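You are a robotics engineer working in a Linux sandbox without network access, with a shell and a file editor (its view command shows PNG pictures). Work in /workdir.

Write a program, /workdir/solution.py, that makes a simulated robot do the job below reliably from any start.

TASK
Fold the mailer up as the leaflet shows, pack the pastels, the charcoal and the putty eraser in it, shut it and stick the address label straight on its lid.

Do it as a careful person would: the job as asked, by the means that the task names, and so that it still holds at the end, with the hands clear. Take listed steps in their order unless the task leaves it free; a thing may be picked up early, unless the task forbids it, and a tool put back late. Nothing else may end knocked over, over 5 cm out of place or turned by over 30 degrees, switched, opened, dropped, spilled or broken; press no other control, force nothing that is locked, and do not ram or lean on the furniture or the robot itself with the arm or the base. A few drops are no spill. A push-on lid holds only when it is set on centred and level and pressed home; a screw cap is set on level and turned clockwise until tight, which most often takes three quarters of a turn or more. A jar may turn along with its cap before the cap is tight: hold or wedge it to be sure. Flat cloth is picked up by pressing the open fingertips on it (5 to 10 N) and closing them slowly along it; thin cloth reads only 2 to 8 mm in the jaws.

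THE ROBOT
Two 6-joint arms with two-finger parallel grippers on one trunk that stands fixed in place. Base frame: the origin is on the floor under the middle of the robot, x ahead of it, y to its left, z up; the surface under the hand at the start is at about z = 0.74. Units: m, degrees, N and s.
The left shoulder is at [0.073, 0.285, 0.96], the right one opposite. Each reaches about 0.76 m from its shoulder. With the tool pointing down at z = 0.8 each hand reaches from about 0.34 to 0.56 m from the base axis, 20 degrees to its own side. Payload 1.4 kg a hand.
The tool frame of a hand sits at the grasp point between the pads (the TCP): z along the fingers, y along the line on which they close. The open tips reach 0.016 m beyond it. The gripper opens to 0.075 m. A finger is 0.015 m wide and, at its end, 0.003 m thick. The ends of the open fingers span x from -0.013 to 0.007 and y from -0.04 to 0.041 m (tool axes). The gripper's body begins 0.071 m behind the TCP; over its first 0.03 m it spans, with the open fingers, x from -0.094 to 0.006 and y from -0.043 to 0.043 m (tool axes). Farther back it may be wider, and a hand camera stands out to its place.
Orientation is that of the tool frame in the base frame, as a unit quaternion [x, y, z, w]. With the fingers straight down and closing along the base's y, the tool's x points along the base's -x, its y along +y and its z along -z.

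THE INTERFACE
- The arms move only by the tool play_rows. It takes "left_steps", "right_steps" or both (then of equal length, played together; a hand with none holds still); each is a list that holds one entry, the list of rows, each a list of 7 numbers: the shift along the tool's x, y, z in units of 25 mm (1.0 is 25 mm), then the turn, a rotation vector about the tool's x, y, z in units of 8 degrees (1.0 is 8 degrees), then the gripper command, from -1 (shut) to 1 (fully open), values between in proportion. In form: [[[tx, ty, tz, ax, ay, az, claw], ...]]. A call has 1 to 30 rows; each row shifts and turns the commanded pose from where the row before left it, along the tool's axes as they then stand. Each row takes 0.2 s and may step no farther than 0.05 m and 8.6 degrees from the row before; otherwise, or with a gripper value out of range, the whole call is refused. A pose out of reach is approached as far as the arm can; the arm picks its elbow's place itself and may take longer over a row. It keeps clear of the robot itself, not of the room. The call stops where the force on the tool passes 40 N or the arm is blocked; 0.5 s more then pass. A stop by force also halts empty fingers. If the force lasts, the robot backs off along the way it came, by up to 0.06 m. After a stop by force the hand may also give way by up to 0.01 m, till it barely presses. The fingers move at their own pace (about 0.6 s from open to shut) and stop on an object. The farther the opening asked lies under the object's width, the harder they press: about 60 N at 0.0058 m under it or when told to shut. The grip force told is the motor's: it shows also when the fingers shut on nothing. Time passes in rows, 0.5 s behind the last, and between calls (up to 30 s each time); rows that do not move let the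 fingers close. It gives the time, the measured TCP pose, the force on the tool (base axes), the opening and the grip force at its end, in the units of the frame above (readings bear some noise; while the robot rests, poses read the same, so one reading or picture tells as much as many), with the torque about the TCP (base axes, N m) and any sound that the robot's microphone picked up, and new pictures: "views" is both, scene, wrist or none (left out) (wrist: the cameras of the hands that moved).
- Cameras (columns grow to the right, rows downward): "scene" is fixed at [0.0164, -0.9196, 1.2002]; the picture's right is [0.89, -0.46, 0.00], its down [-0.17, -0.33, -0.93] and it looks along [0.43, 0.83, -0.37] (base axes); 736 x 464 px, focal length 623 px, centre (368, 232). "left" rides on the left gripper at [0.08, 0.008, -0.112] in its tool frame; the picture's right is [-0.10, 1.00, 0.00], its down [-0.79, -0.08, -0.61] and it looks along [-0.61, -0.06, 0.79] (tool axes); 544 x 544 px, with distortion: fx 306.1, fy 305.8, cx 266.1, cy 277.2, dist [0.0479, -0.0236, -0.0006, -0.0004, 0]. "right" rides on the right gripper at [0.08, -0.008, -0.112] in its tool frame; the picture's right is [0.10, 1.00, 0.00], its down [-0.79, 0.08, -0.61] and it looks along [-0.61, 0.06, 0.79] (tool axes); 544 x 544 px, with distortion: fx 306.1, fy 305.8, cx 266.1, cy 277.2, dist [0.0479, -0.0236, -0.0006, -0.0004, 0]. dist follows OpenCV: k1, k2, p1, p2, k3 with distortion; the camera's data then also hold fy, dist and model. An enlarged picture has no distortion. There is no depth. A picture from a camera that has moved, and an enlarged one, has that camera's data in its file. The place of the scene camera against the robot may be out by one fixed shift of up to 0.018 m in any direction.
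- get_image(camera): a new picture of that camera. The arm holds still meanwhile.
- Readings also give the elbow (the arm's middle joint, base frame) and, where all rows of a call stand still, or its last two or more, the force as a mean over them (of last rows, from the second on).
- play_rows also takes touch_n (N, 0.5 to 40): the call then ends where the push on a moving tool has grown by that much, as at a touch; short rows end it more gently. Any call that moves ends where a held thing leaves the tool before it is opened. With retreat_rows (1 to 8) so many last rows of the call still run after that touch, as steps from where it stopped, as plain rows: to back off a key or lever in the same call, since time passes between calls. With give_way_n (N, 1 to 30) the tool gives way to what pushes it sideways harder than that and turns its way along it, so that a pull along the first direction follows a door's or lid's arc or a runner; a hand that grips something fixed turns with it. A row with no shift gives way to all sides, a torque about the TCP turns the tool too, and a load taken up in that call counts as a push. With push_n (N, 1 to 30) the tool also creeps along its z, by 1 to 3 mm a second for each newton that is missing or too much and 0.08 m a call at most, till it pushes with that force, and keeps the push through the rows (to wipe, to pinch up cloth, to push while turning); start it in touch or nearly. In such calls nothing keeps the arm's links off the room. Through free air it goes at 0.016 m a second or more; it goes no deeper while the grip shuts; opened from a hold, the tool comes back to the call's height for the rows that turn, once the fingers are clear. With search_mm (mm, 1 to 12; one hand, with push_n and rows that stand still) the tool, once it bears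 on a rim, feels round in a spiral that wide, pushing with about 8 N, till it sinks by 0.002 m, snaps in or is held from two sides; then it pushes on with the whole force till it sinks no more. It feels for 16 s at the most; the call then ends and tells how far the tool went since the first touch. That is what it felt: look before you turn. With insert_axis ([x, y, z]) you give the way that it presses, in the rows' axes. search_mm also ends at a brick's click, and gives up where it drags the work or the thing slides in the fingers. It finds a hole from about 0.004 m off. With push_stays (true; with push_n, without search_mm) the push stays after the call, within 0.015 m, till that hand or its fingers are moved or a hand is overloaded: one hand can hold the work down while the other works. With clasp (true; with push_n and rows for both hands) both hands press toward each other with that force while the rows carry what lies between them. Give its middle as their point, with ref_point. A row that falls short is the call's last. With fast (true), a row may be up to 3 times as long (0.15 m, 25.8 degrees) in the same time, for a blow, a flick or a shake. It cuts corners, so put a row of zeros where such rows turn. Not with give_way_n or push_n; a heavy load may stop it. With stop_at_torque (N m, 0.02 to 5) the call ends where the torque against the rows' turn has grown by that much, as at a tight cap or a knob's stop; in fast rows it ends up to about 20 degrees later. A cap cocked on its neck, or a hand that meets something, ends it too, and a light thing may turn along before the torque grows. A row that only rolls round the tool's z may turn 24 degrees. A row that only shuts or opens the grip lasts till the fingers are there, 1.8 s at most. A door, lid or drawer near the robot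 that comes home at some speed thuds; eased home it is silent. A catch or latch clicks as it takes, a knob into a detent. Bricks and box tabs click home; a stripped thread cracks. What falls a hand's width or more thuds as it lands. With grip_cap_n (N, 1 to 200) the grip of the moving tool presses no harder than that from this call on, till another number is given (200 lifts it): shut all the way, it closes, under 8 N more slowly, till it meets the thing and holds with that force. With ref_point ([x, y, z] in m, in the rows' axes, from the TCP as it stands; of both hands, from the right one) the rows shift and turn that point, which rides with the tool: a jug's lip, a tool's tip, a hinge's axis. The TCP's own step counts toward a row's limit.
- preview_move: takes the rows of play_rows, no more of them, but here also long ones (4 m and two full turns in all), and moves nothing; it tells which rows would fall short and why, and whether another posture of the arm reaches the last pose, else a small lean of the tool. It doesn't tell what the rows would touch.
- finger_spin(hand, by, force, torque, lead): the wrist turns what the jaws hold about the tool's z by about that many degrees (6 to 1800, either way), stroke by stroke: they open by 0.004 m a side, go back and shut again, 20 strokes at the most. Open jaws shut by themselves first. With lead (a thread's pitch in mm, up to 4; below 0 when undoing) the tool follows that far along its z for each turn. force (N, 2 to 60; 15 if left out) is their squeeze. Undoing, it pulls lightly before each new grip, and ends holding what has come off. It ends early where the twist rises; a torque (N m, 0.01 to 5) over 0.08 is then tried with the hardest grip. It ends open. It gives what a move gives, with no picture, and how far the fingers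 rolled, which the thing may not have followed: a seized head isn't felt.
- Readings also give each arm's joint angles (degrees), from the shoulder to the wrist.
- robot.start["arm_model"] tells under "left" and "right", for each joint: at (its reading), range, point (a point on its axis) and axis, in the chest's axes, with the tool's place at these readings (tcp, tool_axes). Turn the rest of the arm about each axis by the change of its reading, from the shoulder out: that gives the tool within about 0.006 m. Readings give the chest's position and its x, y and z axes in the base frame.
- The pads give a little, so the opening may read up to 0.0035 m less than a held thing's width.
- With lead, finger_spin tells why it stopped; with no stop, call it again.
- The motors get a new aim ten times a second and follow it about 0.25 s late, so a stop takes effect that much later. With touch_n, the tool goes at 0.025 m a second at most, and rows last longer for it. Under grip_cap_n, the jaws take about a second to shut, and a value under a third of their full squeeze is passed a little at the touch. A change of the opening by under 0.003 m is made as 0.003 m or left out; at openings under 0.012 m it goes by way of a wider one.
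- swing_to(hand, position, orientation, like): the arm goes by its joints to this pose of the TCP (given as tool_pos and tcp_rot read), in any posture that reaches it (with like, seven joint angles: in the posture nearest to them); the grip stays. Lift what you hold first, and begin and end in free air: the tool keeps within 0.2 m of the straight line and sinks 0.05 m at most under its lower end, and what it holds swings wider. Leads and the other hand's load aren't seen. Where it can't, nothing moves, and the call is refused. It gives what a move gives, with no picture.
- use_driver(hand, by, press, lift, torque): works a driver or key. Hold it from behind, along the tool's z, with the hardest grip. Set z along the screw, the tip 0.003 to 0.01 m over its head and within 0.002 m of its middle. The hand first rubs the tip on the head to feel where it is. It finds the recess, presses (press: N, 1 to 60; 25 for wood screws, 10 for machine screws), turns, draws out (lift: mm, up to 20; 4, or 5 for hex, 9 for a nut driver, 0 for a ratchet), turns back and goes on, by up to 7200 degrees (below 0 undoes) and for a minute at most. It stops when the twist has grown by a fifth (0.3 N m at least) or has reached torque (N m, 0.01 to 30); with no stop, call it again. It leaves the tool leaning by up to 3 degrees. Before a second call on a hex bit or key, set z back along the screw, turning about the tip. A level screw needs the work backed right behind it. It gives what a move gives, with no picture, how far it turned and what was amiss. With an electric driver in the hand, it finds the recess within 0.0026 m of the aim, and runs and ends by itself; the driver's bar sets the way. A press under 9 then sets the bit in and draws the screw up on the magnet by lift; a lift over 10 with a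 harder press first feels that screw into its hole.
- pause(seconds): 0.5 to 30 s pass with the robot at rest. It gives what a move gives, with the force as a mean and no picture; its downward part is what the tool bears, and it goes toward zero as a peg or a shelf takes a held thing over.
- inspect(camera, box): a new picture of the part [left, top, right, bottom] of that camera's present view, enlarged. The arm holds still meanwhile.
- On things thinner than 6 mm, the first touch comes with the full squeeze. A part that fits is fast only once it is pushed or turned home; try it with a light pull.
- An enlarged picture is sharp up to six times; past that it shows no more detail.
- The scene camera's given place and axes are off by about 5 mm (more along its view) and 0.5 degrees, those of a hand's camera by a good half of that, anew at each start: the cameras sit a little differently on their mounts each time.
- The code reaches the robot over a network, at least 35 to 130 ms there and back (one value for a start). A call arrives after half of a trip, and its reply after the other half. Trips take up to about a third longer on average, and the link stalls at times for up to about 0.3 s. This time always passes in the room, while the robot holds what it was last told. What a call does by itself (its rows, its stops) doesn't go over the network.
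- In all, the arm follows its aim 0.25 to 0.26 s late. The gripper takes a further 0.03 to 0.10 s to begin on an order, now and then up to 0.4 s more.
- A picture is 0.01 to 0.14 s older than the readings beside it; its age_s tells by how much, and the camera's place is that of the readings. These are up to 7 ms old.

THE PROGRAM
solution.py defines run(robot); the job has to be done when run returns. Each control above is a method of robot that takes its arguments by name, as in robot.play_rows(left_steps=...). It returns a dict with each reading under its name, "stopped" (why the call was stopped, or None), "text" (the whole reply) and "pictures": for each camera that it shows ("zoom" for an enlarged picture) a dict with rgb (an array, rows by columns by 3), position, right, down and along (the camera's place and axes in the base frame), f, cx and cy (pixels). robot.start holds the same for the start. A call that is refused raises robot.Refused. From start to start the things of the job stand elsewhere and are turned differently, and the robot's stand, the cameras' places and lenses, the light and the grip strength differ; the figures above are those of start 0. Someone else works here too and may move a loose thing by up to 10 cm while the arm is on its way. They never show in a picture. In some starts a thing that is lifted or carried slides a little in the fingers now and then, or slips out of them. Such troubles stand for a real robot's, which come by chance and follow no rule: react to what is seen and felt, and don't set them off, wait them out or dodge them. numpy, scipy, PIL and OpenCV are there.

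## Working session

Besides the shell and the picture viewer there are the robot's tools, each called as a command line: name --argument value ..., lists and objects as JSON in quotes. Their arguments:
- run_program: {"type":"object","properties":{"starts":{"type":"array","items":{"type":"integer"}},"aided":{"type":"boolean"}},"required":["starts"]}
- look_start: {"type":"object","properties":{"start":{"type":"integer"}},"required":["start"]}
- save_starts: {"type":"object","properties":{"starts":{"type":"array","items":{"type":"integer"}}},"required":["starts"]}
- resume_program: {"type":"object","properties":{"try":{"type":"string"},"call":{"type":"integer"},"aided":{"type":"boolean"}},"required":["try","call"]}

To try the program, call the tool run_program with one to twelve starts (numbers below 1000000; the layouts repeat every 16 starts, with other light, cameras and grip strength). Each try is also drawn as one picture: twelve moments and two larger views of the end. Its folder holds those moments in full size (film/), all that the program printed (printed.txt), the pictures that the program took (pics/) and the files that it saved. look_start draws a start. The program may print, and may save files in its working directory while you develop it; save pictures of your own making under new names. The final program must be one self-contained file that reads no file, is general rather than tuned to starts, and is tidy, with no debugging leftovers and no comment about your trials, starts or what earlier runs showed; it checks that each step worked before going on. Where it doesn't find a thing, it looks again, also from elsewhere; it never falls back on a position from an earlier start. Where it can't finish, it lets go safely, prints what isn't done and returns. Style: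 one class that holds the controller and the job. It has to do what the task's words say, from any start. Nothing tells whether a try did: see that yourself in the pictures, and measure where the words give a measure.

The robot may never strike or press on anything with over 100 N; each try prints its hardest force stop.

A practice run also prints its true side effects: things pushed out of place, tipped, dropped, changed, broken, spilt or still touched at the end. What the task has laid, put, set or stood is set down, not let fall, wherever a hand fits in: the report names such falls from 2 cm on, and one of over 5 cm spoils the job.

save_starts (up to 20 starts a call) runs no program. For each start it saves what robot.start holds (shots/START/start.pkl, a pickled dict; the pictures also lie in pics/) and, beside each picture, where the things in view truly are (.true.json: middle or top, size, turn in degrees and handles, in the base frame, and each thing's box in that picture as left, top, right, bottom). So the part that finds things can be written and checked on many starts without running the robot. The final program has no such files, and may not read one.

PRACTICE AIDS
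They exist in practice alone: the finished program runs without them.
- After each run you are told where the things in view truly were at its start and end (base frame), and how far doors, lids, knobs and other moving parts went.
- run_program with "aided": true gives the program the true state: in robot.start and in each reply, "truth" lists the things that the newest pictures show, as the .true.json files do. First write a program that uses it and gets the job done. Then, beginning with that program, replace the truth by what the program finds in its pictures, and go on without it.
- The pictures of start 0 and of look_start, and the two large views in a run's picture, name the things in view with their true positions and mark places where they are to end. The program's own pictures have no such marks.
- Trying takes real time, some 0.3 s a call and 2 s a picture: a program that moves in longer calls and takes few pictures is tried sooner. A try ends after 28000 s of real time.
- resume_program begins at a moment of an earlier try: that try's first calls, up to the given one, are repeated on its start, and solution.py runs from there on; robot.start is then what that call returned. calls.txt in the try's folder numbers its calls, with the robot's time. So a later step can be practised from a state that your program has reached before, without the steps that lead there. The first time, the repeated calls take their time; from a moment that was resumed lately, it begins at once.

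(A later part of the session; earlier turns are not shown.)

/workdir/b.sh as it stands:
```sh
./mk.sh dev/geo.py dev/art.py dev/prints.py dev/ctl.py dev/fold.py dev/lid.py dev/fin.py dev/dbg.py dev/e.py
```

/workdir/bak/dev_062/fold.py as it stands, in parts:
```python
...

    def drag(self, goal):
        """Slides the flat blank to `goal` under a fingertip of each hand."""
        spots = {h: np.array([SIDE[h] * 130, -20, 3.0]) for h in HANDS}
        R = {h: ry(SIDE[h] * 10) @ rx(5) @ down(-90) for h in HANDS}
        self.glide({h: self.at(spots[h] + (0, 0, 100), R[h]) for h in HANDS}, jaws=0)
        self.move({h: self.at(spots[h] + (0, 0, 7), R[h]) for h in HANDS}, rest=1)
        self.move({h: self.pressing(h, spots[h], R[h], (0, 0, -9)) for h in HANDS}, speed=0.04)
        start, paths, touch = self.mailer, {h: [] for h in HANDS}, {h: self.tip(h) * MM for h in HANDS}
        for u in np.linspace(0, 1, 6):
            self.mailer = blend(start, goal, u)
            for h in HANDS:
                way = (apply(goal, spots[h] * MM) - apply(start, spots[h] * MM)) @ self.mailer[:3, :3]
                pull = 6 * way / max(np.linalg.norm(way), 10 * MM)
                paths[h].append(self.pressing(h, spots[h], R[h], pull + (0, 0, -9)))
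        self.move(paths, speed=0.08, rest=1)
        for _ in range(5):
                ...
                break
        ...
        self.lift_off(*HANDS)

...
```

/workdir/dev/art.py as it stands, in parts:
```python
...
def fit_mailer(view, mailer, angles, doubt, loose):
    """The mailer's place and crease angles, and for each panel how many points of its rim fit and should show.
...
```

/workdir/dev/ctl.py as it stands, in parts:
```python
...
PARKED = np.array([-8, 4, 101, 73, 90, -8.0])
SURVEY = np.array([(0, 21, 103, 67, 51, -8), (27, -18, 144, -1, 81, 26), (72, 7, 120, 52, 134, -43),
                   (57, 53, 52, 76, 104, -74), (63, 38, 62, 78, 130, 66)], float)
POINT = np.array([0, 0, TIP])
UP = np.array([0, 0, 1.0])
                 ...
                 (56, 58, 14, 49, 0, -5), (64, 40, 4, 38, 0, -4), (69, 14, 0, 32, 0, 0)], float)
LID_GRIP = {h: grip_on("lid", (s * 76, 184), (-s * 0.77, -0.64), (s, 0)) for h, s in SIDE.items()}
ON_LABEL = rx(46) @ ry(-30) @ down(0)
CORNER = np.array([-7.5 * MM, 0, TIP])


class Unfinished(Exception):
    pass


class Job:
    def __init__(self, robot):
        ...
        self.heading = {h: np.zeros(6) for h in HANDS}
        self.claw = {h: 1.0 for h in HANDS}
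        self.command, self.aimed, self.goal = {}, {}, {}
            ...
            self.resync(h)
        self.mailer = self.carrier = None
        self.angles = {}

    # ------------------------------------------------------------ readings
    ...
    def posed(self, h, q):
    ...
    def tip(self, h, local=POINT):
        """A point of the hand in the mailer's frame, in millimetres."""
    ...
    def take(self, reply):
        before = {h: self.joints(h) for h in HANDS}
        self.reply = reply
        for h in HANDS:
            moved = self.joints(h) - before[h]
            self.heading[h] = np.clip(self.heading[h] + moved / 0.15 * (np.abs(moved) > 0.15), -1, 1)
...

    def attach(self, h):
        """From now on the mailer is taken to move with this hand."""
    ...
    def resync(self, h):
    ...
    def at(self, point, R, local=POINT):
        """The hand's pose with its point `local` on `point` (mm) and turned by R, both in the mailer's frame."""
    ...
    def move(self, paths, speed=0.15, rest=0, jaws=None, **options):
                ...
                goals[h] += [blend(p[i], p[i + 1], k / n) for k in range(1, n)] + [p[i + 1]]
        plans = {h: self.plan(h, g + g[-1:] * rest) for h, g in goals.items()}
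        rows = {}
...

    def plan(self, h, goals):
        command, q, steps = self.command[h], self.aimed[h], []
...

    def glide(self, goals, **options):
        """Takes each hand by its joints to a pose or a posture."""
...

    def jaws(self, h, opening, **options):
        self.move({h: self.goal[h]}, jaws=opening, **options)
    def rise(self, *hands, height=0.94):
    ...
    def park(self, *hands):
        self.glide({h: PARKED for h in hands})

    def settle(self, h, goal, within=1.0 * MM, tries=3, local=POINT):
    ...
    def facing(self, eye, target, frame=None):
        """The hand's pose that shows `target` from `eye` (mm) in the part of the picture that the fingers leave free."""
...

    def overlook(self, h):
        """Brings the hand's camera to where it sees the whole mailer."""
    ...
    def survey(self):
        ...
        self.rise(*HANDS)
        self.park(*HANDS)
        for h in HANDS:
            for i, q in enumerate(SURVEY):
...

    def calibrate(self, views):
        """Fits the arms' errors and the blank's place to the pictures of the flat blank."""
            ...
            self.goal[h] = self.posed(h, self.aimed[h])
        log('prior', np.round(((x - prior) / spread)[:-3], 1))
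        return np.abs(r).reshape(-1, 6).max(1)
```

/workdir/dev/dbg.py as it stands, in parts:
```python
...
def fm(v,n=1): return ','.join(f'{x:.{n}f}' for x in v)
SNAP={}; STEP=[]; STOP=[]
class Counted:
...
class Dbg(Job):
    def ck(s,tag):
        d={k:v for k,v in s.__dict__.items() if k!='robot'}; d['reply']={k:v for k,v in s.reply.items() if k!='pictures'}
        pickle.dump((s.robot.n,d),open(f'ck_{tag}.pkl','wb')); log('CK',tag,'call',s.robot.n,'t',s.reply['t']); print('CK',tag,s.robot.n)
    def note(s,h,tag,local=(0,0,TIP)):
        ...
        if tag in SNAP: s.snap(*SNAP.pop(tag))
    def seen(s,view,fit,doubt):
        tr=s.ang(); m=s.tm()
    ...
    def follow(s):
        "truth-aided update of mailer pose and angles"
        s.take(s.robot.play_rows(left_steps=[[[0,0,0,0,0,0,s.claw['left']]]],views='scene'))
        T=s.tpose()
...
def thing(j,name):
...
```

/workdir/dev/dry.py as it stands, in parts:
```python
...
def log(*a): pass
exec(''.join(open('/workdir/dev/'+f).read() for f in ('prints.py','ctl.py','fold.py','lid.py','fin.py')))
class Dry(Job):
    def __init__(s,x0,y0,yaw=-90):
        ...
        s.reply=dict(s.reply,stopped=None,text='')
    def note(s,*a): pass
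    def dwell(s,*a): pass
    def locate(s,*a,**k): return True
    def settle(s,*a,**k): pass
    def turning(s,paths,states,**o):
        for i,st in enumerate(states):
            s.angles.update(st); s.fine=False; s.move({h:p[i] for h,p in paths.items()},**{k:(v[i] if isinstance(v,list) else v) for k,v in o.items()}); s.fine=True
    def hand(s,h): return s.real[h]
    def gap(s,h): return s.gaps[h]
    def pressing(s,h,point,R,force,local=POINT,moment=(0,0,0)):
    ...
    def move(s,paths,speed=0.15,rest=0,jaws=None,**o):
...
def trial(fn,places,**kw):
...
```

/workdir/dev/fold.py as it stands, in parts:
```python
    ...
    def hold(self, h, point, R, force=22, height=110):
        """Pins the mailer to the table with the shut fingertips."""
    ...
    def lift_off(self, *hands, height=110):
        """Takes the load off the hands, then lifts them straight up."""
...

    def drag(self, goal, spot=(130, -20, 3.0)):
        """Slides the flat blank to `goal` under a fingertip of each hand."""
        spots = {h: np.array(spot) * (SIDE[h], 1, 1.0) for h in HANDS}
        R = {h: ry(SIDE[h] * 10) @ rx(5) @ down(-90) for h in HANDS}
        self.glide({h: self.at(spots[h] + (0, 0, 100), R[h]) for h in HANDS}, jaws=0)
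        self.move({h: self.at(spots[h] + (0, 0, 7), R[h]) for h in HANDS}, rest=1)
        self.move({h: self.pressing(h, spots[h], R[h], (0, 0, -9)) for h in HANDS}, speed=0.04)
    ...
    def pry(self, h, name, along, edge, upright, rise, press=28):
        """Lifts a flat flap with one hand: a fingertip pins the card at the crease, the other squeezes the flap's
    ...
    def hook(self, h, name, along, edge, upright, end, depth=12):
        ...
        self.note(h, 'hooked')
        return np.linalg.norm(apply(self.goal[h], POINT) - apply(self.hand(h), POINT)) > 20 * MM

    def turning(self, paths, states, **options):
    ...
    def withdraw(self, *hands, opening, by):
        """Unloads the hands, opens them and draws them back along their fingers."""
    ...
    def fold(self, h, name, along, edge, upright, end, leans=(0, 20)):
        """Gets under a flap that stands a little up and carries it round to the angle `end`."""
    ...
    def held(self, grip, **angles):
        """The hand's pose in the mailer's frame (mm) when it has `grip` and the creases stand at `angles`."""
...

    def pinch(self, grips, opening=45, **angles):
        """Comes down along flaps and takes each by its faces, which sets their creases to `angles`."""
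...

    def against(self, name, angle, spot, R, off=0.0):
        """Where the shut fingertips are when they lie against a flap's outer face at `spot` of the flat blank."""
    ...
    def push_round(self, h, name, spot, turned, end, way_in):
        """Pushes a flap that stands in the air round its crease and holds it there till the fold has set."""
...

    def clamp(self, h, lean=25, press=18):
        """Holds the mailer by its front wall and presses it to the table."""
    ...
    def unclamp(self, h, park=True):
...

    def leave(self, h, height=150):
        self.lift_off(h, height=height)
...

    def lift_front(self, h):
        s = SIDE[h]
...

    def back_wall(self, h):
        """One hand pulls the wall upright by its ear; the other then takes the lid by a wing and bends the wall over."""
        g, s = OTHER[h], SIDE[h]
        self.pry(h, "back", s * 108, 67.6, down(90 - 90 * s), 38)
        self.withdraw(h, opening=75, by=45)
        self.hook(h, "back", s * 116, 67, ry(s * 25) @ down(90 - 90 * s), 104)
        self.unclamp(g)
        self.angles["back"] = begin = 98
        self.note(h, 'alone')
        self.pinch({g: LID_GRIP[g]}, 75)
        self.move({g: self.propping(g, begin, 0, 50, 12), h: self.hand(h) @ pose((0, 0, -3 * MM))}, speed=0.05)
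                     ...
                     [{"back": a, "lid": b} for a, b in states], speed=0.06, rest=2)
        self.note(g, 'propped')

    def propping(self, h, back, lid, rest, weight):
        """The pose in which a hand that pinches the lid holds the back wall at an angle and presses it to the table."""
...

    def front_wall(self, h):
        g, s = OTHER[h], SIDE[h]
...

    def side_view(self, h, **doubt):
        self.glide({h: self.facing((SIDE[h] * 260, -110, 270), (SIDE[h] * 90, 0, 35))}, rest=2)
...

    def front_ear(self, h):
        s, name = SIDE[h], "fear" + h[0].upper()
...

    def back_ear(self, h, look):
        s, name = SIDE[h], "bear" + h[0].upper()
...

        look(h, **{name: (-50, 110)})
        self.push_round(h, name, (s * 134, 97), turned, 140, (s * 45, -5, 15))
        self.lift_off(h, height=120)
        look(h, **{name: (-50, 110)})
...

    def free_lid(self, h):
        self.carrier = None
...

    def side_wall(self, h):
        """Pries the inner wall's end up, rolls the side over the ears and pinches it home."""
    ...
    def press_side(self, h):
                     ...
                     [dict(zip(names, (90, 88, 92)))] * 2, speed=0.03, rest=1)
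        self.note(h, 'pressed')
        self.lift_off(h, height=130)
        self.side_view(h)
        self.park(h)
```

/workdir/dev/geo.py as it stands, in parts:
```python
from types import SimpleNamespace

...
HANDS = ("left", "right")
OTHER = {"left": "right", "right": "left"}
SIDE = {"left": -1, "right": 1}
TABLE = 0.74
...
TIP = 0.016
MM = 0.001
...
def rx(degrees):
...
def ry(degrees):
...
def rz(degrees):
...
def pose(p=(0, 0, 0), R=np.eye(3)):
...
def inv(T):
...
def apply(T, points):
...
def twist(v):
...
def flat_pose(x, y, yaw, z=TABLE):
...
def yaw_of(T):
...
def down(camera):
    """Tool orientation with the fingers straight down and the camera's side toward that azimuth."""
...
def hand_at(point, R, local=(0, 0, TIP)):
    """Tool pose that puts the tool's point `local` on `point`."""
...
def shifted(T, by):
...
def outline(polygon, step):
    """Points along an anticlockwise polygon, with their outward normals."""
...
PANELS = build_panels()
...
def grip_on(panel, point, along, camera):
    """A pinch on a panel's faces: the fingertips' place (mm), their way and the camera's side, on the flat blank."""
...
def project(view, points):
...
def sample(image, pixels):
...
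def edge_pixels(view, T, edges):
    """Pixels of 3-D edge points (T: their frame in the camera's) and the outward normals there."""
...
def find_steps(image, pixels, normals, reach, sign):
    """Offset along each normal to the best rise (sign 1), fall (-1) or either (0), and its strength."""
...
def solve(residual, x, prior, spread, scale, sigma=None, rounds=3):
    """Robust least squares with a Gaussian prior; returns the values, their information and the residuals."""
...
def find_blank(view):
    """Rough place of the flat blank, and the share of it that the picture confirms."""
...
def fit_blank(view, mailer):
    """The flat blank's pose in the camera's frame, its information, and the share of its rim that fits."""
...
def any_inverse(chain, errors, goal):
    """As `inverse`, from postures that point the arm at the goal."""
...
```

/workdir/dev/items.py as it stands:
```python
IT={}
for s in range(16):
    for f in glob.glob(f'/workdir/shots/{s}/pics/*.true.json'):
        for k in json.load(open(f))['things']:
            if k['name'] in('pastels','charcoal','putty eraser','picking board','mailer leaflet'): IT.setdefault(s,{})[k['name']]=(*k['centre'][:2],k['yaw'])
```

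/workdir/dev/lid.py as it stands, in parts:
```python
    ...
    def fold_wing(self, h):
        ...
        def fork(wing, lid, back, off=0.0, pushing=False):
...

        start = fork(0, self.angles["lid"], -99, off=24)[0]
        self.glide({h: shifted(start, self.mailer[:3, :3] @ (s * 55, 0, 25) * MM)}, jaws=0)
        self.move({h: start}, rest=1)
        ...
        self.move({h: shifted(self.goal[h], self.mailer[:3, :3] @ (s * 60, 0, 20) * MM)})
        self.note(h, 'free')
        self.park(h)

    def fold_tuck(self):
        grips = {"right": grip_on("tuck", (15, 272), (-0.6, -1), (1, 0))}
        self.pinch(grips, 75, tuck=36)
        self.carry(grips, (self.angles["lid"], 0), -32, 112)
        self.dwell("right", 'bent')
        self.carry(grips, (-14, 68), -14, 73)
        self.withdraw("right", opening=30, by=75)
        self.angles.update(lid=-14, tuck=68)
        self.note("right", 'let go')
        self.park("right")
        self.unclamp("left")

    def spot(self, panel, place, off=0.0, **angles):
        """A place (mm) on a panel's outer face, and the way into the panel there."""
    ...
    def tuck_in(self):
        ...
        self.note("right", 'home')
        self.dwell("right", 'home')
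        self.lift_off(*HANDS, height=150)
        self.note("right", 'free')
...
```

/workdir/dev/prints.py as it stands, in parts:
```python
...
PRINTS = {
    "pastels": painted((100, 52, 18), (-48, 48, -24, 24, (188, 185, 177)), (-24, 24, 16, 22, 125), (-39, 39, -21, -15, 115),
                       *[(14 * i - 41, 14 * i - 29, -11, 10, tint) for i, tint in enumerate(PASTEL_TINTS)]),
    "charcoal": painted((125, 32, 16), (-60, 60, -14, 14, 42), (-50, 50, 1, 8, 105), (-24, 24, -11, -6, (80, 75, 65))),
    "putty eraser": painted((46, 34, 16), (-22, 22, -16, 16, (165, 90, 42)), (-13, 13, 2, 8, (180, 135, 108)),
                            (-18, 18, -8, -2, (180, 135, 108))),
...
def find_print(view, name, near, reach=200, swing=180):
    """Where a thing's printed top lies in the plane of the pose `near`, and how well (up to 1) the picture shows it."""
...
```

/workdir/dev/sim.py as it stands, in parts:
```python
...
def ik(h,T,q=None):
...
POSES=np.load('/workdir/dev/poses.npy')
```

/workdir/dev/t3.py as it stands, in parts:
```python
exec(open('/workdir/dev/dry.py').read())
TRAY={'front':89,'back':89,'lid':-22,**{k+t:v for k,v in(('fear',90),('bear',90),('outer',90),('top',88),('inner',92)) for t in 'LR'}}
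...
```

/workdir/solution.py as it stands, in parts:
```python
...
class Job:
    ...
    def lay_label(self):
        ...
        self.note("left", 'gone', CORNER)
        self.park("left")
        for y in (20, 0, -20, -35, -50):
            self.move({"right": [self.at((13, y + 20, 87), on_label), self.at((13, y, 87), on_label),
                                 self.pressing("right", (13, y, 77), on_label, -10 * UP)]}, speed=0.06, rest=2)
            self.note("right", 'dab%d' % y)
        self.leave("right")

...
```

```bash
cd /workdir; cp -r dev bak/dev_065; python3 - <<'E'
p='dev/geo.py'; s=open(p).read()
s=s.replace("from types import SimpleNamespace","import re\nfrom functools import partial\nfrom types import SimpleNamespace")
open(p,'w').write(s)

p='dev/prints.py'; s=open(p).read()
s+='''

def fit_label(view, hanging):
    """How the label has shifted and turned in its own plane from the pose `hanging` (at the pinch), if its rim shows."""
    p, n = outline(np.array([(-38, 10), (38, 10), (38, 94), (-38, 94)]) * MM, 3 * MM)
    p, n = (np.c_[k, np.zeros(len(k))][n[:, 1] > -0.5] for k in (p, n))
    T0, x, spread = inv(view.T) @ hanging, np.zeros(6), np.array([5 * MM, 5 * MM, 1.5 * MM, 0.04, 0.02, 0.12])
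    for reach in (22, 14, 8, 4, 2):
        pixels, normals = edge_pixels(view, T0 @ twist(x), (p, np.cross((0, 0, 1), n), n))
        offset, strength = find_steps(view.chroma, pixels, normals, reach, 1)
        goal = pixels + offset[:, None] * normals
        use = (strength > 5) & (sample(view.teal, goal + 3 * normals) > 0.2) & (sample(view.teal, goal - 3 * normals) < 0.15)
        if use.sum() < 25:
            return None
        x, _, r = solve(lambda x: ((project(view, apply(T0 @ twist(x), p[use])) - goal[use]) * normals[use]).sum(1),
                        x, np.zeros(6), spread, reach * 0.5)
    return flat_pose(x[0], x[1], np.degrees(x[5]), 0) if (np.abs(r) < 1.5).sum() > 25 else None
'''
open(p,'w').write(s)

p='dev/ctl.py'; s=open(p).read()
a=s.index("        plans = {h: self.plan"); b=s.index("    def plan(self")
s=s[:a]+'''        goals = {h: g + g[-1:] * rest for h, g in goals.items()}
        openings = {h: np.interp(range(len(g)), marks, np.broadcast_to(self.opening[h] if jaws is None else jaws, legs))
                    for h, g in goals.items()}
        plans = {h: self.plan(h, g) for h, g in goals.items()}
        for i in range(0, marks[-1] + 1 + rest, 30):
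            rows = {h + "_steps": [as_rows(steps[i:i + 30], openings[h][i:i + 30])] for h, (steps, _, _) in plans.items()}
            self.take(self.robot.play_rows(**rows, **options))
            halt = re.search(r"(?:stopped in|the arm can:) rows? (\\d+)", self.reply["text"])
            if halt or self.reply["stopped"]:
                done = i + (int(halt[1]) if halt else 1)
                self.opening.update({h: openings[h][done - 1] for h in goals})
                left = {h: g[done:] for h, g in goals.items()}
                return self.go_on(left, speed=speed, jaws=None if jaws is None else list(openings.values())[0][done:], **options)
        for h, (_, self.command[h], self.aimed[h]) in plans.items():
            self.goal[h], self.opening[h] = goals[h][-1], openings[h][-1]

    def go_on(self, paths, **options):
        """Takes up a move that has ended early, unless an arm met something."""
        stopped, idle = self.reply["stopped"], {h: self.goal[h] for h in HANDS if h not in paths}
        for h in HANDS if stopped else paths:
            self.resync(h)
        short = re.search(r"short by ([\\d.]+) m and ([\\d.]+) deg", self.reply["text"])
        if stopped and "left the tool" not in stopped or short and (float(short[1]) > 0.012 or float(short[2]) > 6):
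            raise Unfinished(stopped or "an arm fell short of its aim")
        if stopped and idle:
            self.move(idle, speed=0.05)
        if all(paths.values()):
            self.move(paths, **options)

'''+s[b:]
s=s.replace("self.claw = {h: 1.0 for h in HANDS}","self.opening = {h: 75 for h in HANDS}")
s=s.replace('''class Unfinished(Exception):
    pass
''','''def as_rows(steps, openings):
    return [np.r_[step[:3] / 0.025, np.degrees(step[3:]) / 8, np.clip(opening / 37.5 - 1, -1, 1)].tolist()
            for step, opening in zip(steps, openings)]


class Unfinished(Exception):
    """A step has not had its effect."""


def require(condition, trouble):
    if not condition:
        raise Unfinished(trouble)
''')
s=s.replace('''        self.mailer = self.carrier = None
        self.angles = {}
''','''        self.mailer = self.home = self.label = self.carrier = self.pin = self.set_down = None
        self.angles = dict.fromkeys(list(PANELS)[1:], 0.0)
        self.locked = set()
        self.holding = {}
''')
s=s.replace('''    def jaws(self, h, opening''','''    def can_reach(self, h, goal):
        q, margin = any_inverse(self.chain[h], self.errors[h], goal)
        if margin < 4:
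            return False
        steps = self.plan(h, [self.posed(h, k) for k in np.linspace(self.aimed[h], q, 9)[1:]])[0]
        return "short" not in self.robot.preview_move(**{h + "_steps": [as_rows(steps, [75] * len(steps))]})["text"]

    def jaws(self, h, opening''')
s=s.replace('''        self.glide({h: PARKED for h in hands})
''','''        away = {h: PARKED for h in hands if np.abs(self.aimed[h] - PARKED).max() > 1}
        if away:
            self.glide(away)
''')
a=s.index("    def overlook"); b=s.index("    def calibrate")
s=s[:a]+'''    def locate(self, h, view=None, **doubt):
        """Learns the mailer's place and shape from the hand's camera; the named creases may stand anywhere in a range."""
        view = view or self.look(h)
        loose = [name for name, angle in self.angles.items() if abs(angle) > 3 and name not in self.locked]
        for x, y in ((0, 0), (0.07, 0), (-0.07, 0), (0, 0.07), (0, -0.07)):
            fit = fit_mailer(view, self.mailer @ pose((x, y, 0)), self.angles, doubt, loose)
            self.seen(view, fit, doubt)
            if fit and fit.share > (0.65 if x or y else 0.45):
                self.mailer, self.angles = fit.mailer, fit.angles
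                if self.carrier:
                    self.attach(self.carrier[0])
                return
        raise Unfinished("the mailer isn't seen where it was")

    def side_view(self, h, **doubt):
        self.glide({h: self.facing((SIDE[h] * 260, -110, 270), (SIDE[h] * 90, 0, 35))}, rest=2)
        self.locate(h, **doubt)

    def sight(self, h, name, near, **search):
        """The pose of a thing's top, if the hand's camera shows it in the plane of `near`."""
        top, score = find_print(self.look(h), name, near, **search)
        self.sighted(name, top, score)
        return top if score > 0.66 else None

    def search(self, h, name, places, level, **search):
        """Looks down at one place after another until a thing shows."""
        for x, y in places:
            near = flat_pose(x, y, -90, level)
            self.glide({h: self.facing((0, (0.26 - x) * 700, (1.05 - level) / MM), (0, 0, 0), near)}, jaws=75, rest=2)
            top = self.sight(h, name, near, **search)
            if top is not None:
                return top
        raise Unfinished(f"the {name} can't be found")

    def survey(self):
        """Looks at the flat blank from many postures to learn where it and the hands truly are."""
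        views = []
        self.rise(*HANDS)
        self.park(*HANDS)
        for h in HANDS:
            for i, q in enumerate(SURVEY):
                self.glide({h: q}, jaws=0 if i == 3 else 75, rest=2)
                view = self.look(h)
                view.blank, view.information, share = fit_blank(view, find_blank(view)[0])
                self.say(h[0] + '%.2f' % share)
                if share > 0.7:
                    views.append(view)
            self.park(h)
            require(sum(view.hand == h for view in views) > 2, f"the {h} hand's camera doesn't show the blank")
        misfit = self.calibrate(views)
        self.say('misfit', np.round(misfit, 1))
        require(misfit.max() < 12, "the pictures of the blank don't agree")

'''+s[b:]
s=s.replace("        log('prior', np.round(((x - prior) / spread)[:-3], 1))\n","")
s=s.replace("CORNER = np.array([-7.5 * MM, 0, TIP])\n",'''CORNER = np.array([-7.5 * MM, 0, TIP])
# For each of the goods: how far from its middle it is gripped (mm), with what force (N), and where in the mailer
# its right end is set down (mm).
PACKING = {"charcoal": (10, 10, (62, 8)), "pastels": (18, 10, (27, -7)), "putty eraser": (0, 6, (76, -7))}
''')
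open(p,'w').write(s)

p='dev/fold.py'; s=open(p).read()
s=s.replace('''    def drag(self, goal, spot=(130, -20, 3.0)):
        """Slides the flat blank to `goal` under a fingertip of each hand."""
        spots = {h: np.array(spot) * (SIDE[h], 1, 1.0) for h in HANDS}''','''    def drag(self, goal):
        """Slides the flat blank to `goal` under a fingertip of each hand."""
        spots = {h: np.array([s * 130, np.clip(350 - apply(self.mailer, (s * 0.13, 0, 0))[0] / MM, -40, 40), 3])
                 for h, s in SIDE.items()}''')
s=s.replace('''for h in HANDS}, jaws=0)
        self.move({h: self.at(spots[h] + (0, 0, 7), R[h]) for h in HANDS}, rest=1)''','''for h in HANDS}, jaws=0, rest=2)
        self.locate("right")
        self.move({h: self.at(spots[h] + (0, 0, 7), R[h]) for h in HANDS}, rest=1)''')
a=s.index("    def clamp(self"); b=s.index("    def leave(self")
s=s[:a]+'''    def clamp(self, h, lean=25):
        """Holds the mailer by its front wall, slides it to its working place and presses it to the table."""
        s = SIDE[h]
        if self.holding.get(h) == "front":
            return
        self.release(*HANDS)
        grip = grip_on("front", (s * 45, -105), (-s * np.tan(np.radians(lean)), 1), (s, 0))
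        self.pinch(h, grip, front=89)
        self.mailer = self.home
        self.move({h: self.at(*self.held(grip))}, speed=0.06, rest=1)
        self.move({h: self.pressing(h, *self.held(grip), -18 * UP)}, speed=0.04)
        self.attach(h)
        self.pin = self.held(grip)[0]
        self.note(h, 'clamped')

    def release(self, *hands):
        """Has these hands let go of the front wall or the lid and stand back."""
        for h in hands:
            panel = self.holding.pop(h, None)
            if self.carrier and self.carrier[0] == h:
                self.carrier = None
            if panel == "lid":
                T, way = self.hand(h), (self.mailer[:3, 0] * SIDE[h] * 95 + 35 * UP) * MM
                upright = pose(T[:3, 3], self.at(*self.held(LID_GRIP[h], back=88, lid=-8))[:3, :3])
                self.move({h: T}, jaws=75, rest=3)
                self.move({h: shifted(upright, way)})
            elif panel:
                self.withdraw(h, opening=35, by=70)
            self.park(h)

'''+s[b:]
a=s.index("    def pinch(self"); b=s.index("    def against(self")
s=s[:a]+'''    def pinch(self, h, grip, opening=45, **angles):
        """Comes down along a flap and takes it by its faces, which sets its crease to `angles`."""
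        now, (point, R) = self.held(grip)[0], self.held(grip, **angles)
        self.glide({h: self.at(now - 100 * R[:, 2], R)}, jaws=opening, grip_cap_n=200)
        self.move({h: self.at(now, R)}, rest=1)
        self.holding[h] = grip.panel
        self.turning({h: [self.at(point, R)]}, [angles], jaws=0, speed=0.04, rest=3)
        self.note(h, 'pinched')
        require(MM < self.gap(h) < 9 * MM, f"the fingers have missed the {grip.panel} panel")

'''+s[b:]
a=s.index("    def side_view"); b=s.index("    def front_ear"); s=s[:a]+s[b:]
a=s.index("    def free_lid"); b=s.index("    def side_wall"); s=s[:a]+s[b:]
a=s.index("    def front_wall"); b=s.index("    def front_ear"); s=s[:a]+s[b:]
a=s.index("    def front_ear"); b=s.index("    def back_ear"); s=s[:a]+s[b:]
a=s.index("    def lift_front"); b=s.index("    def back_wall")
s=s[:a]+'''    def square_up(self):
        """Lays the blank square in the free space between the label feeder and the goods."""
        if self.label is None:
            self.find_label()
        self.home = flat_pose(0.37, self.label[1, 3] - 0.35, -90)
        for _ in range(4):
            miss = inv(self.home) @ self.mailer
            if np.linalg.norm(miss[:2, 3]) < 7 * MM and abs(yaw_of(miss)) < 2.5:
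                return
            self.drag(self.home)
            self.park("left")
            self.side_view("right")
        raise Unfinished("the blank won't slide to its working place")

    def front_wall(self, h):
        g, s = OTHER[h], SIDE[h]
        if self.angles["front"] < 9:
            self.square_up()
            self.park(g)
            self.pry(h, "front", -s * 40, 70.3, ry(s * 25) @ down(90 - 90 * s), 41)
            self.withdraw(h, opening=75, by=25)
            self.glide({h: self.at((s * 60, -90, 130), down(90 - 90 * s))}, rest=2)
            self.locate(h, front=(0, 40))
            self.park(h)
        self.hold(g, (-s * 42, 24), rx(5) @ ry(-s * 38) @ down(90 + 90 * s), height=110)
        self.fold(h, "front", -s * 32, 70.3, ry(s * 30) @ down(90 - 90 * s), 156)
        self.leave(h, 130)
        self.lift_off(g, height=130)
        self.side_view(g, front=(0, 125))
        require(self.angles["front"] > 72, "the front wall doesn't stand")

    def front_ear(self, h):
        s, name = SIDE[h], "fear" + h[0].upper()
        self.clamp(OTHER[h])
        self.side_view(h, **{name: (-50, 110)})
        self.push_round(h, name, (s * 135, -85), lambda angle: rx(np.interp(angle, (0, 120), (10, 0)))
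                        @ ry(s * 35) @ down(-90 + 35 * s), 143, (s * 40, 0, 60))
        self.lift_off(h, height=120)
        self.side_view(h, **{name: (-50, 120)})
        require(self.angles[name] > 66, f"the {h} front ear isn't folded in")

'''+s[b:]
s=s.replace('''        self.pry(h, "back", s * 108, 67.6, down(90 - 90 * s), 38)
        self.withdraw(h, opening=75, by=45)
''','''        self.clamp(g)
        self.park(h)
        if self.angles["back"] < 9:
            self.pry(h, "back", s * 108, 67.6, down(90 - 90 * s), 38)
            self.withdraw(h, opening=75, by=45)
''').replace("        self.unclamp(g)\n","        self.release(g)\n").replace("self.pinch({g: LID_GRIP[g]}, 75)","self.pinch(g, LID_GRIP[g], 75)")
s=s.replace("        self.note(g, 'propped')\n","        self.note(g, 'propped')\n        self.attach(g)\n")
s=s.replace('''        return np.linalg.norm(apply(self.goal[h], POINT) - apply(self.hand(h), POINT)) > 20 * MM
''','''        lag = np.linalg.norm(apply(self.goal[h], POINT) - apply(self.hand(h), POINT))
        require(lag > 12 * MM, f"the fingers have slipped off the {name} wall")
''')
s=s.replace('''        look(h, **{name: (-50, 110)})
        self.park(h)
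''','''        look(h, **{name: (-50, 120)})
        require(self.angles[name] > 66, f"the {h} back ear isn't folded in")
        self.park(h)
''')
a=s.index("        self.note(h, 'pressed')")
s=s[:a]+'''        self.note(h, 'pressed')
        self.lift_off(h, height=130)

    def side(self, h):
        """Folds a back ear in and rolls that side over its ears, while the other hand holds the mailer."""
        g, tag = OTHER[h], h[0].upper()
        if self.locked:
            self.clamp(g)
        elif self.holding.get(g) != "lid":
            self.pinch(g, LID_GRIP[g], 75)
            self.move({g: self.propping(g, 92, -24, 82, 12)}, speed=0.05)
            self.attach(g)
        look = self.side_view if self.locked else self.true_up
        if self.angles["bear" + tag] < 66:
            self.back_ear(h, look)
        else:
            look(h)
        if not self.locked:
            self.move({g: shifted(self.goal[g], -4 * MM * UP)})
        self.clicks = 0
        self.side_wall(h)
        if self.locked:
            self.release(g)
        for _ in range(2):
            self.press_side(h)
            if self.clicks:
                break
        require(self.clicks, f"the {h} side's tabs haven't clicked home")
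        self.lock(front=89.4, back=89.5, **{part + tag: angle for part, angle in SIDE_HOME.items()})
        self.park(h)
        self.release(g)
        self.side_view(h, lid=(-40, 30))

    def lock(self, **angles):
        self.angles.update(angles)
        self.locked.update(angles)
'''
open(p,'w').write(s)

p='dev/ctl.py'; s=open(p).read()
s=s.replace("LID_GRIP = {",'SIDE_HOME = {"fear": 89.6, "bear": 89.6, "outer": 89.6, "top": 86, "inner": 93}\nLID_GRIP = {')
s=s.replace("        self.reply = reply\n","        self.reply = reply\n        self.clicks += reply[\"text\"].count(\"click\")\n").replace("        self.holding = {}\n","        self.holding = {}\n        self.clicks = 0\n")
open(p,'w').write(s)

p='dev/lid.py'; s=open(p).read()
s=s.replace('''        start = fork(0, self.angles["lid"], -99, off=24)[0]
''','''        self.home = flat_pose(0.39, 0, -90) if h == "left" else flat_pose(0.39, 0.04, -102)
        self.clamp(OTHER[h], lean=25 if h == "left" else 38)
        self.side_view(h, lid=(-45, 15))
        start = fork(0, self.angles["lid"], -99, off=24)[0]
''').replace('''        self.note(h, 'free')
        self.park(h)

    def fold_tuck(self):
''','''        self.note(h, 'free')
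        self.park(h)
        self.side_view(h, lid=(-30, 15), **{name: (0, 120)})
        require(self.angles[name] > 82, f"the lid's {h} wing isn't folded in")

    def fold_tuck(self):
        self.clamp("left", lean=38)
        self.park("right")
''').replace('self.pinch(grips, 75, tuck=36)','self.pinch("right", grips["right"], 75, tuck=36)')
s=s.replace('''        self.withdraw("right", opening=30, by=75)
        self.angles.update(lid=-14, tuck=68)
        self.note("right", 'let go')
        self.park("right")
        self.unclamp("left")
''','''        self.release("right", "left")
        self.angles.update(lid=-14, tuck=66)
        self.side_view("right", lid=(-60, 10), tuck=(0, 120))
        require(self.angles["tuck"] > 45, "the tuck flap isn't folded")
''').replace('''        self.dwell("right", 'home')
''','').replace('''        self.park(*HANDS)
''','''        self.park("left")
        self.angles.update(lid=91.5, tuck=88, wingL=92, wingR=92)
        self.side_view("right", lid=(0, 95))
        require(self.angles["lid"] > 80, "the lid doesn't stay shut")
        self.lock(back=90.5, lid=91, tuck=88, wingL=92, wingR=92)
''')
open(p,'w').write(s)

p='dev/dbg.py'; s=open(p).read()
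s=s.replace("s.claw['left']","s.opening['left']/37.5-1")
s=s.replace("    def seen(s,view","""    def say(s,*a): log(s.robot.n,*a)
    def sighted(s,name,T,score):
        t=thing(s,name); log(s.robot.n,'SIGHT',name,'%.2f'%score,fm([*T[:2,3]*1000,yaw_of(T)],0),t and 'true '+fm([*np.array(t['centre'])*1000,t['yaw'],t['tilt']],0))
    def seen(s,view""")
open(p,'w').write(s)
E
cat > dev/fin.py <<'E'

    # ------------------------------------------------------------ the goods

    def present_tray(self):
        """Slides the open mailer to where the right hand can load it."""
        self.home = flat_pose(0.39, 0, -90)
        self.clamp("left" if self.mailer[1, 3] > 0 else "right")
        self.release(*HANDS)
        self.side_view("right", lid=(-45, 15))

    def grip_for(self, name, top):
        """A grip that the right hand can take: its pose in the frame of the thing's top, and the thing's size along
        and across the fingers."""
        length, width, height = PRINTS[name].size
        for lean in (8, -12) if length < 60 else (8, 0):
            for yaw in (0, 180, 90, 270) if length < 60 else (0, 180):
                grip = hand_at(np.array([PACKING[name][0], 0, 4.5 - height]) * MM, ry(lean) @ down(0))
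                if self.can_reach("right", top @ pose(R=rz(yaw)) @ grip):
                    return yaw, grip, *((width, length) if yaw % 180 else (length, width))
        raise Unfinished(f"the {name} can't be reached")

    def pack(self, name):
        h, height, (_, squeeze, (end, row)) = "right", PRINTS[name].size[2], PACKING[name]
        top = self.search(h, name, GOODS_PLACES, BOARD + height * MM)
        yaw, grip, length, width = self.grip_for(name, top)
        self.glide({h: shifted(top @ pose(R=rz(yaw)) @ grip, 60 * MM * UP)})
        self.move({h: shifted(self.goal[h], -32 * MM * UP)}, rest=2)
        top = self.sight(h, name, top, reach=20, swing=12)
        require(top is not None, f"the {name} has been moved")
        around = top @ pose(R=rz(yaw)) @ grip
        self.move({h: shifted(around, 22 * MM * UP)}, jaws=width + 23, rest=1)
        self.settle(h, self.goal[h], within=1.5 * MM, tries=2)
        self.move({h: shifted(self.goal[h], -22 * MM * UP)}, speed=0.06, rest=1)
        self.jaws(h, 0, grip_cap_n=squeeze, rest=7)
        self.note(h, 'gripped')
        self.set_down = h, around
        self.move({h: shifted(around, (TABLE + 0.12 - around[2, 3]) * UP)}, speed=0.1)
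        require(abs(self.gap(h) / MM - width) < 6, f"the fingers have missed the {name}")
        place = self.mailer @ pose(np.array([end - length / 2, row, 2 + height]) * MM)
        over = shifted(place @ grip, 98 * MM * UP)
        self.move({h: [shifted(over, self.mailer[:3, 0] * (0.25 - (end - length / 2) * MM)), over]}, rest=1)
        self.note(h, 'over')
        self.set_down = h, place @ grip
        self.settle(h, over, within=1.5 * MM, tries=2)
        self.move({h: shifted(self.goal[h], -88 * MM * UP)}, speed=0.1)
        self.move({h: shifted(self.goal[h], -10 * MM * UP)}, speed=0.03, rest=1)
        self.note(h, 'set')
        self.jaws(h, width + 9, grip_cap_n=200, rest=2)
        self.set_down = None
        if name == "charcoal":
            self.nudge_back(h, row - width / 2)
        self.lift_off(h, height=130)
        self.side_view(h, lid=(-45, 15))
        require(self.packed(name), f"the {name} isn't in the mailer")

    def nudge_back(self, h, face):
        """Slides what has been set down to the back wall, which leaves the front of the floor free."""
        R = ry(8) @ down(0)
        self.move({h: shifted(self.goal[h], 25 * MM * UP)})
        self.move({h: self.at((0, face - 12, 32), R)}, jaws=0, rest=2)
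        self.move({h: [self.at((0, face - 12, 9), R), self.at((0, 22, 9), R)]}, speed=0.04, rest=1)
        self.note(h, 'nudged')
        self.move({h: self.at((0, 0, 20), R)})

    def packed(self, name):
        self.glide({"right": self.facing((95, -25, 275), (15, 0, 20))}, jaws=75, rest=2)
        return self.sight("right", name, self.mailer @ pose((3 + PRINTS[name].size[2]) * MM * UP), reach=75) is not None

    # ------------------------------------------------------------ the label

    def find_label(self):
        places = LABEL_PLACES if self.label is None else [self.label[:2, 3]] + LABEL_PLACES
        self.label = self.search("left", "label", places, FEEDER, swing=24)

    def take_label(self):
        """Pinches the end that overhangs the feeder and lifts the label off."""
        def by(y, z):
            return self.label @ hand_at(np.array([-4, y, z]) * MM, ON_LABEL, CORNER)

        self.find_label()
        self.glide({"left": by(-65, 60)}, jaws=40)
        self.move({"left": [by(-58, 22), by(-39, 3)]}, speed=0.06, rest=1)
        self.settle("left", by(-39, 3), within=1.5 * MM, tries=2)
        self.set_down = "left", by(-38, 14)
        self.move({"left": [by(-39, 5), by(-38, 11)]}, jaws=[18, 0], speed=0.01, rest=3)
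        self.move({"left": [by(-36, 35), by(-20, 80), by(-20, 125)]}, speed=0.05)

    def lay_label(self):
        """Measures how the label hangs in the fingers, sets its far edge on the lid and lays it down from there."""
        def holding(y, z):
            return self.at((7, y, 72 + z), ON_LABEL, CORNER)

        hanging = inv(holding(0, 0)) @ self.mailer @ pose(np.array([11, 0, 72]) * MM, rx(-54.5))
        self.glide({"left": holding(-25, 125)})
        self.move({"left": holding(-25, 92)}, speed=0.06, rest=3)
        slip = fit_label(self.look("right"), self.hand("left") @ hanging)
        require(slip is not None, "the label isn't in the fingers")
        self.say('slip', slip[:2, 3] / MM, yaw_of(slip))
        mend = hanging @ inv(slip) @ inv(hanging)
        self.move({"left": holding(2.5, 92) @ mend}, speed=0.06, rest=1)
        self.move({"left": [holding(y, z) @ mend for y, z in LAYING]}, speed=0.03, rest=1)
        self.set_down = None
        self.note("left", 'laid', CORNER)
        R = rx(5) @ ry(28) @ down(0)
        self.glide({"right": self.at((50, 30, 125), R)}, jaws=0)
        self.dab((5, 30), R)
        self.jaws("left", 16, rest=3)
        self.move({"left": [holding(-70, 18) @ mend, holding(-75, 70) @ mend]}, speed=0.04)
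        self.park("left")
        self.lift_off("right", height=90)

    def dab(self, spot, R):
        z = 72 + 0.04 * spot[1] + 7 * abs(R[2, 0])
        self.move({"right": self.at((*spot, z + 12), R)}, speed=0.1)
        self.move({"right": [self.at((*spot, z - 1), R), self.pressing("right", (*spot, z), R, -9 * UP)]}, speed=0.05, rest=1)

    def stick_label(self):
        self.side_view("right")
        self.glide({"right": self.facing((200, 20, 260), (13, 10, 85))}, jaws=75, rest=2)
        self.locate("right")
        if self.sight("right", "label", self.mailer @ pose(72 * MM * UP), reach=40, swing=30) is None:
            self.take_label()
            self.lay_label()

    def press_label(self):
        """Presses the label on from its far end to its near one, and checks how it lies."""
        R = rx(8) @ ry(12) @ down(0)
        self.glide({"right": self.at((11, 40, 100), R)}, jaws=0)
        for y in np.linspace(47.5, -47.5, 6):
            for x in (11, -13, 35):
                self.dab((x, y), R)
                self.move({"right": shifted(self.hand("right"), 10 * MM * UP)})
            self.note("right", 'dab')
        self.lift_off("right", height=150)
        self.glide({"right": self.facing((150, -20, 290), (13, 0, 74))}, jaws=75, rest=2)
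        self.locate("right")
        label = self.sight("right", "label", self.mailer @ pose(72 * MM * UP), reach=40, swing=30)
        require(label is not None, "the label isn't seen on the lid")
        self.say('on lid', (inv(self.mailer) @ label)[:2, 3] / MM, yaw_of(inv(self.mailer) @ label))
        require(abs(yaw_of(inv(self.mailer) @ label)) < 8, "the label lies askew")
        self.park("right")

    # ------------------------------------------------------------ the whole job

    def let_go(self):
        """Sets down what a hand carries and takes both hands clear."""
        if self.set_down:
            (h, T), self.set_down = self.set_down, None
            self.move({h: [shifted(T, max(0.0, self.goal[h][2, 3] - T[2, 3]) * UP), T]}, speed=0.08)
        for h in sorted(HANDS, key=lambda h: h in self.holding):
            if h not in self.holding and np.abs(self.aimed[h] - PARKED).max() > 1 and self.tip(h)[2] < 165:
                self.withdraw(h, opening=self.gap(h) / MM + 12, by=min(120, 175 - self.tip(h)[2]))
            self.release(h)

    def look_again(self, creases):
        """Finds the mailer anew, and how the creases that were last worked on stand."""
        doubt = {name: (-45, 125) for name in creases if name not in self.locked}
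        for h in HANDS if any(name.endswith("L") for name in creases) else HANDS[::-1]:
            try:
                return self.side_view(h, **doubt)
            except Unfinished:
                self.park(h)

    def attempt(self, step, creases):
        for _ in range(3):
            try:
                step()
                return True
            except (Unfinished, self.robot.Refused) as trouble:
                print("Trouble:", trouble)
                self.troubled(trouble)
            for mend in (self.let_go, self.let_go, partial(self.look_again, creases))[:3 if self.mailer is not None else 0]:
                try:
                    mend()
                except (Unfinished, self.robot.Refused) as trouble:
                    print("Trouble:", trouble)
                    self.troubled(trouble)
        return False

    def steps(self):
        """The job: each step's name, its method and the creases that it works on."""
        h, g = HANDS if self.home is None or self.label[1, 3] > 0.35 else HANDS[::-1]
        H, G = h[0].upper(), g[0].upper()
        return [("find the mailer", self.survey, []),
                ("lay the blank square", self.square_up, []),
                ("fold up the front wall", partial(self.front_wall, h), ["front"]),
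                ("fold in one front ear", partial(self.front_ear, g), ["front", "fear" + G]),
                ("fold in the other front ear", partial(self.front_ear, h), ["front", "fear" + H]),
                ("fold up the back wall", partial(self.back_wall, h), ["back", "lid"]),
                ("roll in one side", partial(self.side, h), ["back", "lid", "bear" + H, "outer" + H, "inner" + H]),
                ("roll in the other side", partial(self.side, g), ["bear" + G, "outer" + G, "inner" + G]),
                ("set the mailer ready", self.present_tray, ["lid"]),
                *[(f"pack the {name}", partial(self.pack, name), ["lid"]) for name in PACKING],
                ("fold the left wing", partial(self.fold_wing, "left"), ["lid", "wingL"]),
                ("fold the right wing", partial(self.fold_wing, "right"), ["lid", "wingR"]),
                ("fold the tuck flap", self.fold_tuck, ["lid", "tuck"]),
                ("shut the lid", self.tuck_in, ["lid", "tuck"]),
                ("lay the label on the lid", self.stick_label, []),
                ("press the label on", self.press_label, [])]

    def run(self, first=0):
        for i in range(first, len(self.steps())):
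            name, step, creases = self.steps()[i]
            self.starting(i, name)
            if not self.attempt(step, creases):
                print("Not done:", "; ".join(name for name, _, _ in self.steps()[i:]))
                return
        print("The mailer is folded, packed, shut and labelled.")
E
python3 - <<'E'
p='/workdir/dev/ctl.py'; s=open(p).read()
s=s.replace("# For each of the goods",'''# The way of the fingertips that lay the label down: their place along the lid and above it (mm).
LAYING = [(2.5, 77), (-8, 66), (-17, 54), (-24, 40), (-27, 27), (-29, 16)]
BOARD, FEEDER = TABLE + 8 * MM, TABLE + 75 * MM
GOODS_PLACES = [(0.42, -0.34), (0.3, -0.34), (0.52, -0.34), (0.42, -0.48), (0.3, -0.48), (0.42, -0.22)]
LABEL_PLACES = [(0.39, 0.38), (0.3, 0.36), (0.47, 0.4), (0.36, 0.5), (0.36, 0.25)]
# For each of the goods''')
open(p,'w').write(s)
p='/workdir/dev/dbg.py'; s=open(p).read()
s=s.replace("    def say(s,*a)","""    def starting(s,i,name):
        log('=====',i,name,'t',s.reply['t'],time.strftime('%H:%M:%S')); s.ck(str(i))
        if i>=LAST[0]: raise SystemError('last')
    def troubled(s,e):
        log(s.robot.n,'TROUBLE',str(e)[:160],[f"{f.name}:{f.lineno}" for f in traceback.extract_tb(e.__traceback__)][1:]); LAST[1]-=1
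        if LAST[1]<0: raise SystemError('troubles')
    def say(s,*a)""").replace("SNAP={};","LAST=[99,99]; SNAP={};").replace("; log('CK',tag,'call',s.robot.n,'t',s.reply['t']); print('CK',tag,s.robot.n)","").replace("log('=====',i,name,","log('=====',i,name,'call',s.robot.n,")
open(p,'w').write(s)
p='/workdir/dev/dry.py'; s=open(p).read()
s=s.replace("    def note(s,*a): pass","""    def note(s,*a): pass
    say=starting=note
    def look(s,h): return None
    def can_reach(s,h,T): return ik(h,T)[1]>4
    def sight(s,h,name,near,**k):
        if name=='label': return flat_pose(*s.L,-90,FEEDER) if h=='left' else s.mailer if 'dabbed' in s.__dict__ else None
        return flat_pose(*s.IT[name],near[2,3])
    def dab(s,*a): s.dabbed=1; Job.dab(s,*a)""").replace("class Dry(Job):","def require(*a): pass\ndef fit_label(*a): return np.eye(4)\nclass Dry(Job):")
open(p,'w').write(s)
E
cat > dev/t8.py <<'E'
"full dry run on layouts: t8.py first last layouts..."
__name__='x'; exec(open('/workdir/dev/t3.py').read()); exec(open('/workdir/dev/items.py').read())
LAB=[(.348,.33),(.348,.48),(.348,.28),(.398,.43),(.348,.43),(.298,.38),(.348,.43),(.448,.33),(.398,.43),(.348,.38),(.298,.33),(.398,.38),(.298,.38),(.398,.38),(.448,.43),(.298,.38)]
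a,b=map(int,sys.argv[1:3])
for s in map(int,sys.argv[3:]) if sys.argv[3:] else range(16):
    def f(j):
        j.L=LAB[s]; j.IT=IT[s]; j.home=None
        for i in range(1,b+1):
            if i==a: j.rec=[]
            j.steps()[i][1]()
    print(s,end=' '); trial(f,[tuple(np.round(POSES[s],3).tolist())],lim=dict(margin=4,hands=15,body=22,card=-999))
E
(python3 dev/t8.py 1 17 0 1 2 3 4 5 6 7 > /tmp/a.txt 2>&1 &  python3 dev/t8.py 1 17 8 9 10 11 12 13 14 15 > /tmp/b.txt 2>&1; wait); cat /tmp/a.txt /tmp/b.txt | cut -c1-150 | head -90
```

```text
0 (0.307, -0.049, -68.116)
   FAIL the left hand can't reach [0.478 0.136 0.935]: [ 14.  48.  47.  88.  55. 272.] ['tuck_in:906']
   body 20 push_round:571<front_ear l
   hands 11 carry:822<fold_tuck 
1 (0.401, 0.117, -87.878)
   FAIL the left hand can't reach [0.478 0.136 0.935]: [ 14.  48.  47.  88.  55. 272.] ['tuck_in:906']
   body 20 push_round:571<front_ear l
   hands 11 carry:822<fold_tuck 
2 (0.336, -0.048, -61.728)
   FAIL the left hand can't reach [0.478 0.136 0.935]: [ 14.  48.  47.  88.  55. 272.] ['tuck_in:906']
   body 20 push_round:571<front_ear l
   hands 11 carry:822<fold_tuck 
3 (0.345, 0.098, -106.266)
   FAIL the left hand can't reach [0.478 0.136 0.935]: [ 14.  48.  47.  88.  55. 272.] ['tuck_in:906']
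   body 20 push_round:571<front_ear l
   hands 11 carry:822<fold_tuck 
4 (0.277, 0.12, -95.356)
   FAIL the left hand can't reach [0.478 0.136 0.935]: [ 14.  48.  47.  88.  55. 272.] ['tuck_in:906']
   body 20 push_round:571<front_ear l
   hands 11 carry:822<fold_tuck 
5 (0.252, 0.032, -71.665)
   FAIL the left hand can't reach [0.478 0.136 0.935]: [ 14.  48.  47.  88.  55. 272.] ['tuck_in:906']
   body 20 push_round:571<front_ear l
   hands 11 carry:822<fold_tuck 
6 (0.304, 0.042, -72.652)
   FAIL the left hand can't reach [0.478 0.136 0.935]: [ 14.  48.  47.  88.  55. 272.] ['tuck_in:906']
   body 20 push_round:571<front_ear l
   hands 11 carry:822<fold_tuck 
7 (0.454, -0.063, -57.168)
   FAIL the left hand can't reach [0.478 0.136 0.935]: [ 14.  48.  47.  88.  55. 272.] ['tuck_in:906']
   body 20 push_round:571<front_ear l
   margin 3 pack:969 r[-19  66  28  85  82 -91]
   hands 11 carry:822<fold_tuck 
8 (0.415, 0.09, -89.86)
   FAIL the left hand can't reach [0.478 0.136 0.935]: [ 14.  48.  47.  88.  55. 272.] ['tuck_in:906']
   body 20 push_round:571<front_ear l
   hands 11 carry:822<fold_tuck 
9 (0.294, 0.007, -95.764)
   FAIL the left hand can't reach [0.478 0.136 0.935]: [ 14.  48.  47.  88.  55. 272.] ['tuck_in:906']
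   body 20 push_round:571<front_ear l
   hands 11 carry:822<fold_tuck 
10 (0.3, 0.011, -94.736)
   FAIL the left hand can't reach [0.478 0.136 0.935]: [ 14.  48.  47.  88.  55. 272.] ['tuck_in:906']
   body 20 push_round:571<front_ear l
   hands 11 carry:822<fold_tuck 
11 (0.353, 0.055, -93.757)
   FAIL the left hand can't reach [0.478 0.136 0.935]: [ 14.  48.  47.  88.  55. 272.] ['tuck_in:906']
   body 20 push_round:571<front_ear l
   hands 11 carry:822<fold_tuck 
12 (0.253, 0.022, -95.526)
   FAIL the left hand can't reach [0.478 0.136 0.935]: [ 14.  48.  47.  88.  55. 272.] ['tuck_in:906']
   body 20 push_round:571<front_ear l
   hands 11 carry:822<fold_tuck 
13 (0.376, 0.023, -98.997)
   FAIL the left hand can't reach [0.478 0.136 0.935]: [ 14.  48.  47.  88.  55. 272.] ['tuck_in:906']
   body 20 push_round:571<front_ear l
   hands 11 carry:822<fold_tuck 
14 (0.439, 0.079, -70.661)
   FAIL the left hand can't reach [0.478 0.136 0.935]: [ 14.  48.  47.  88.  55. 272.] ['tuck_in:906']
   body 20 push_round:571<front_ear l
   hands 11 carry:822<fold_tuck 
15 (0.332, 0.062, -100.452)
   FAIL the left hand can't reach [0.478 0.136 0.935]: [ 14.  48.  47.  88.  55. 272.] ['tuck_in:906']
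   body 20 push_round:571<front_ear l
   hands 11 carry:822<fold_tuck 
```

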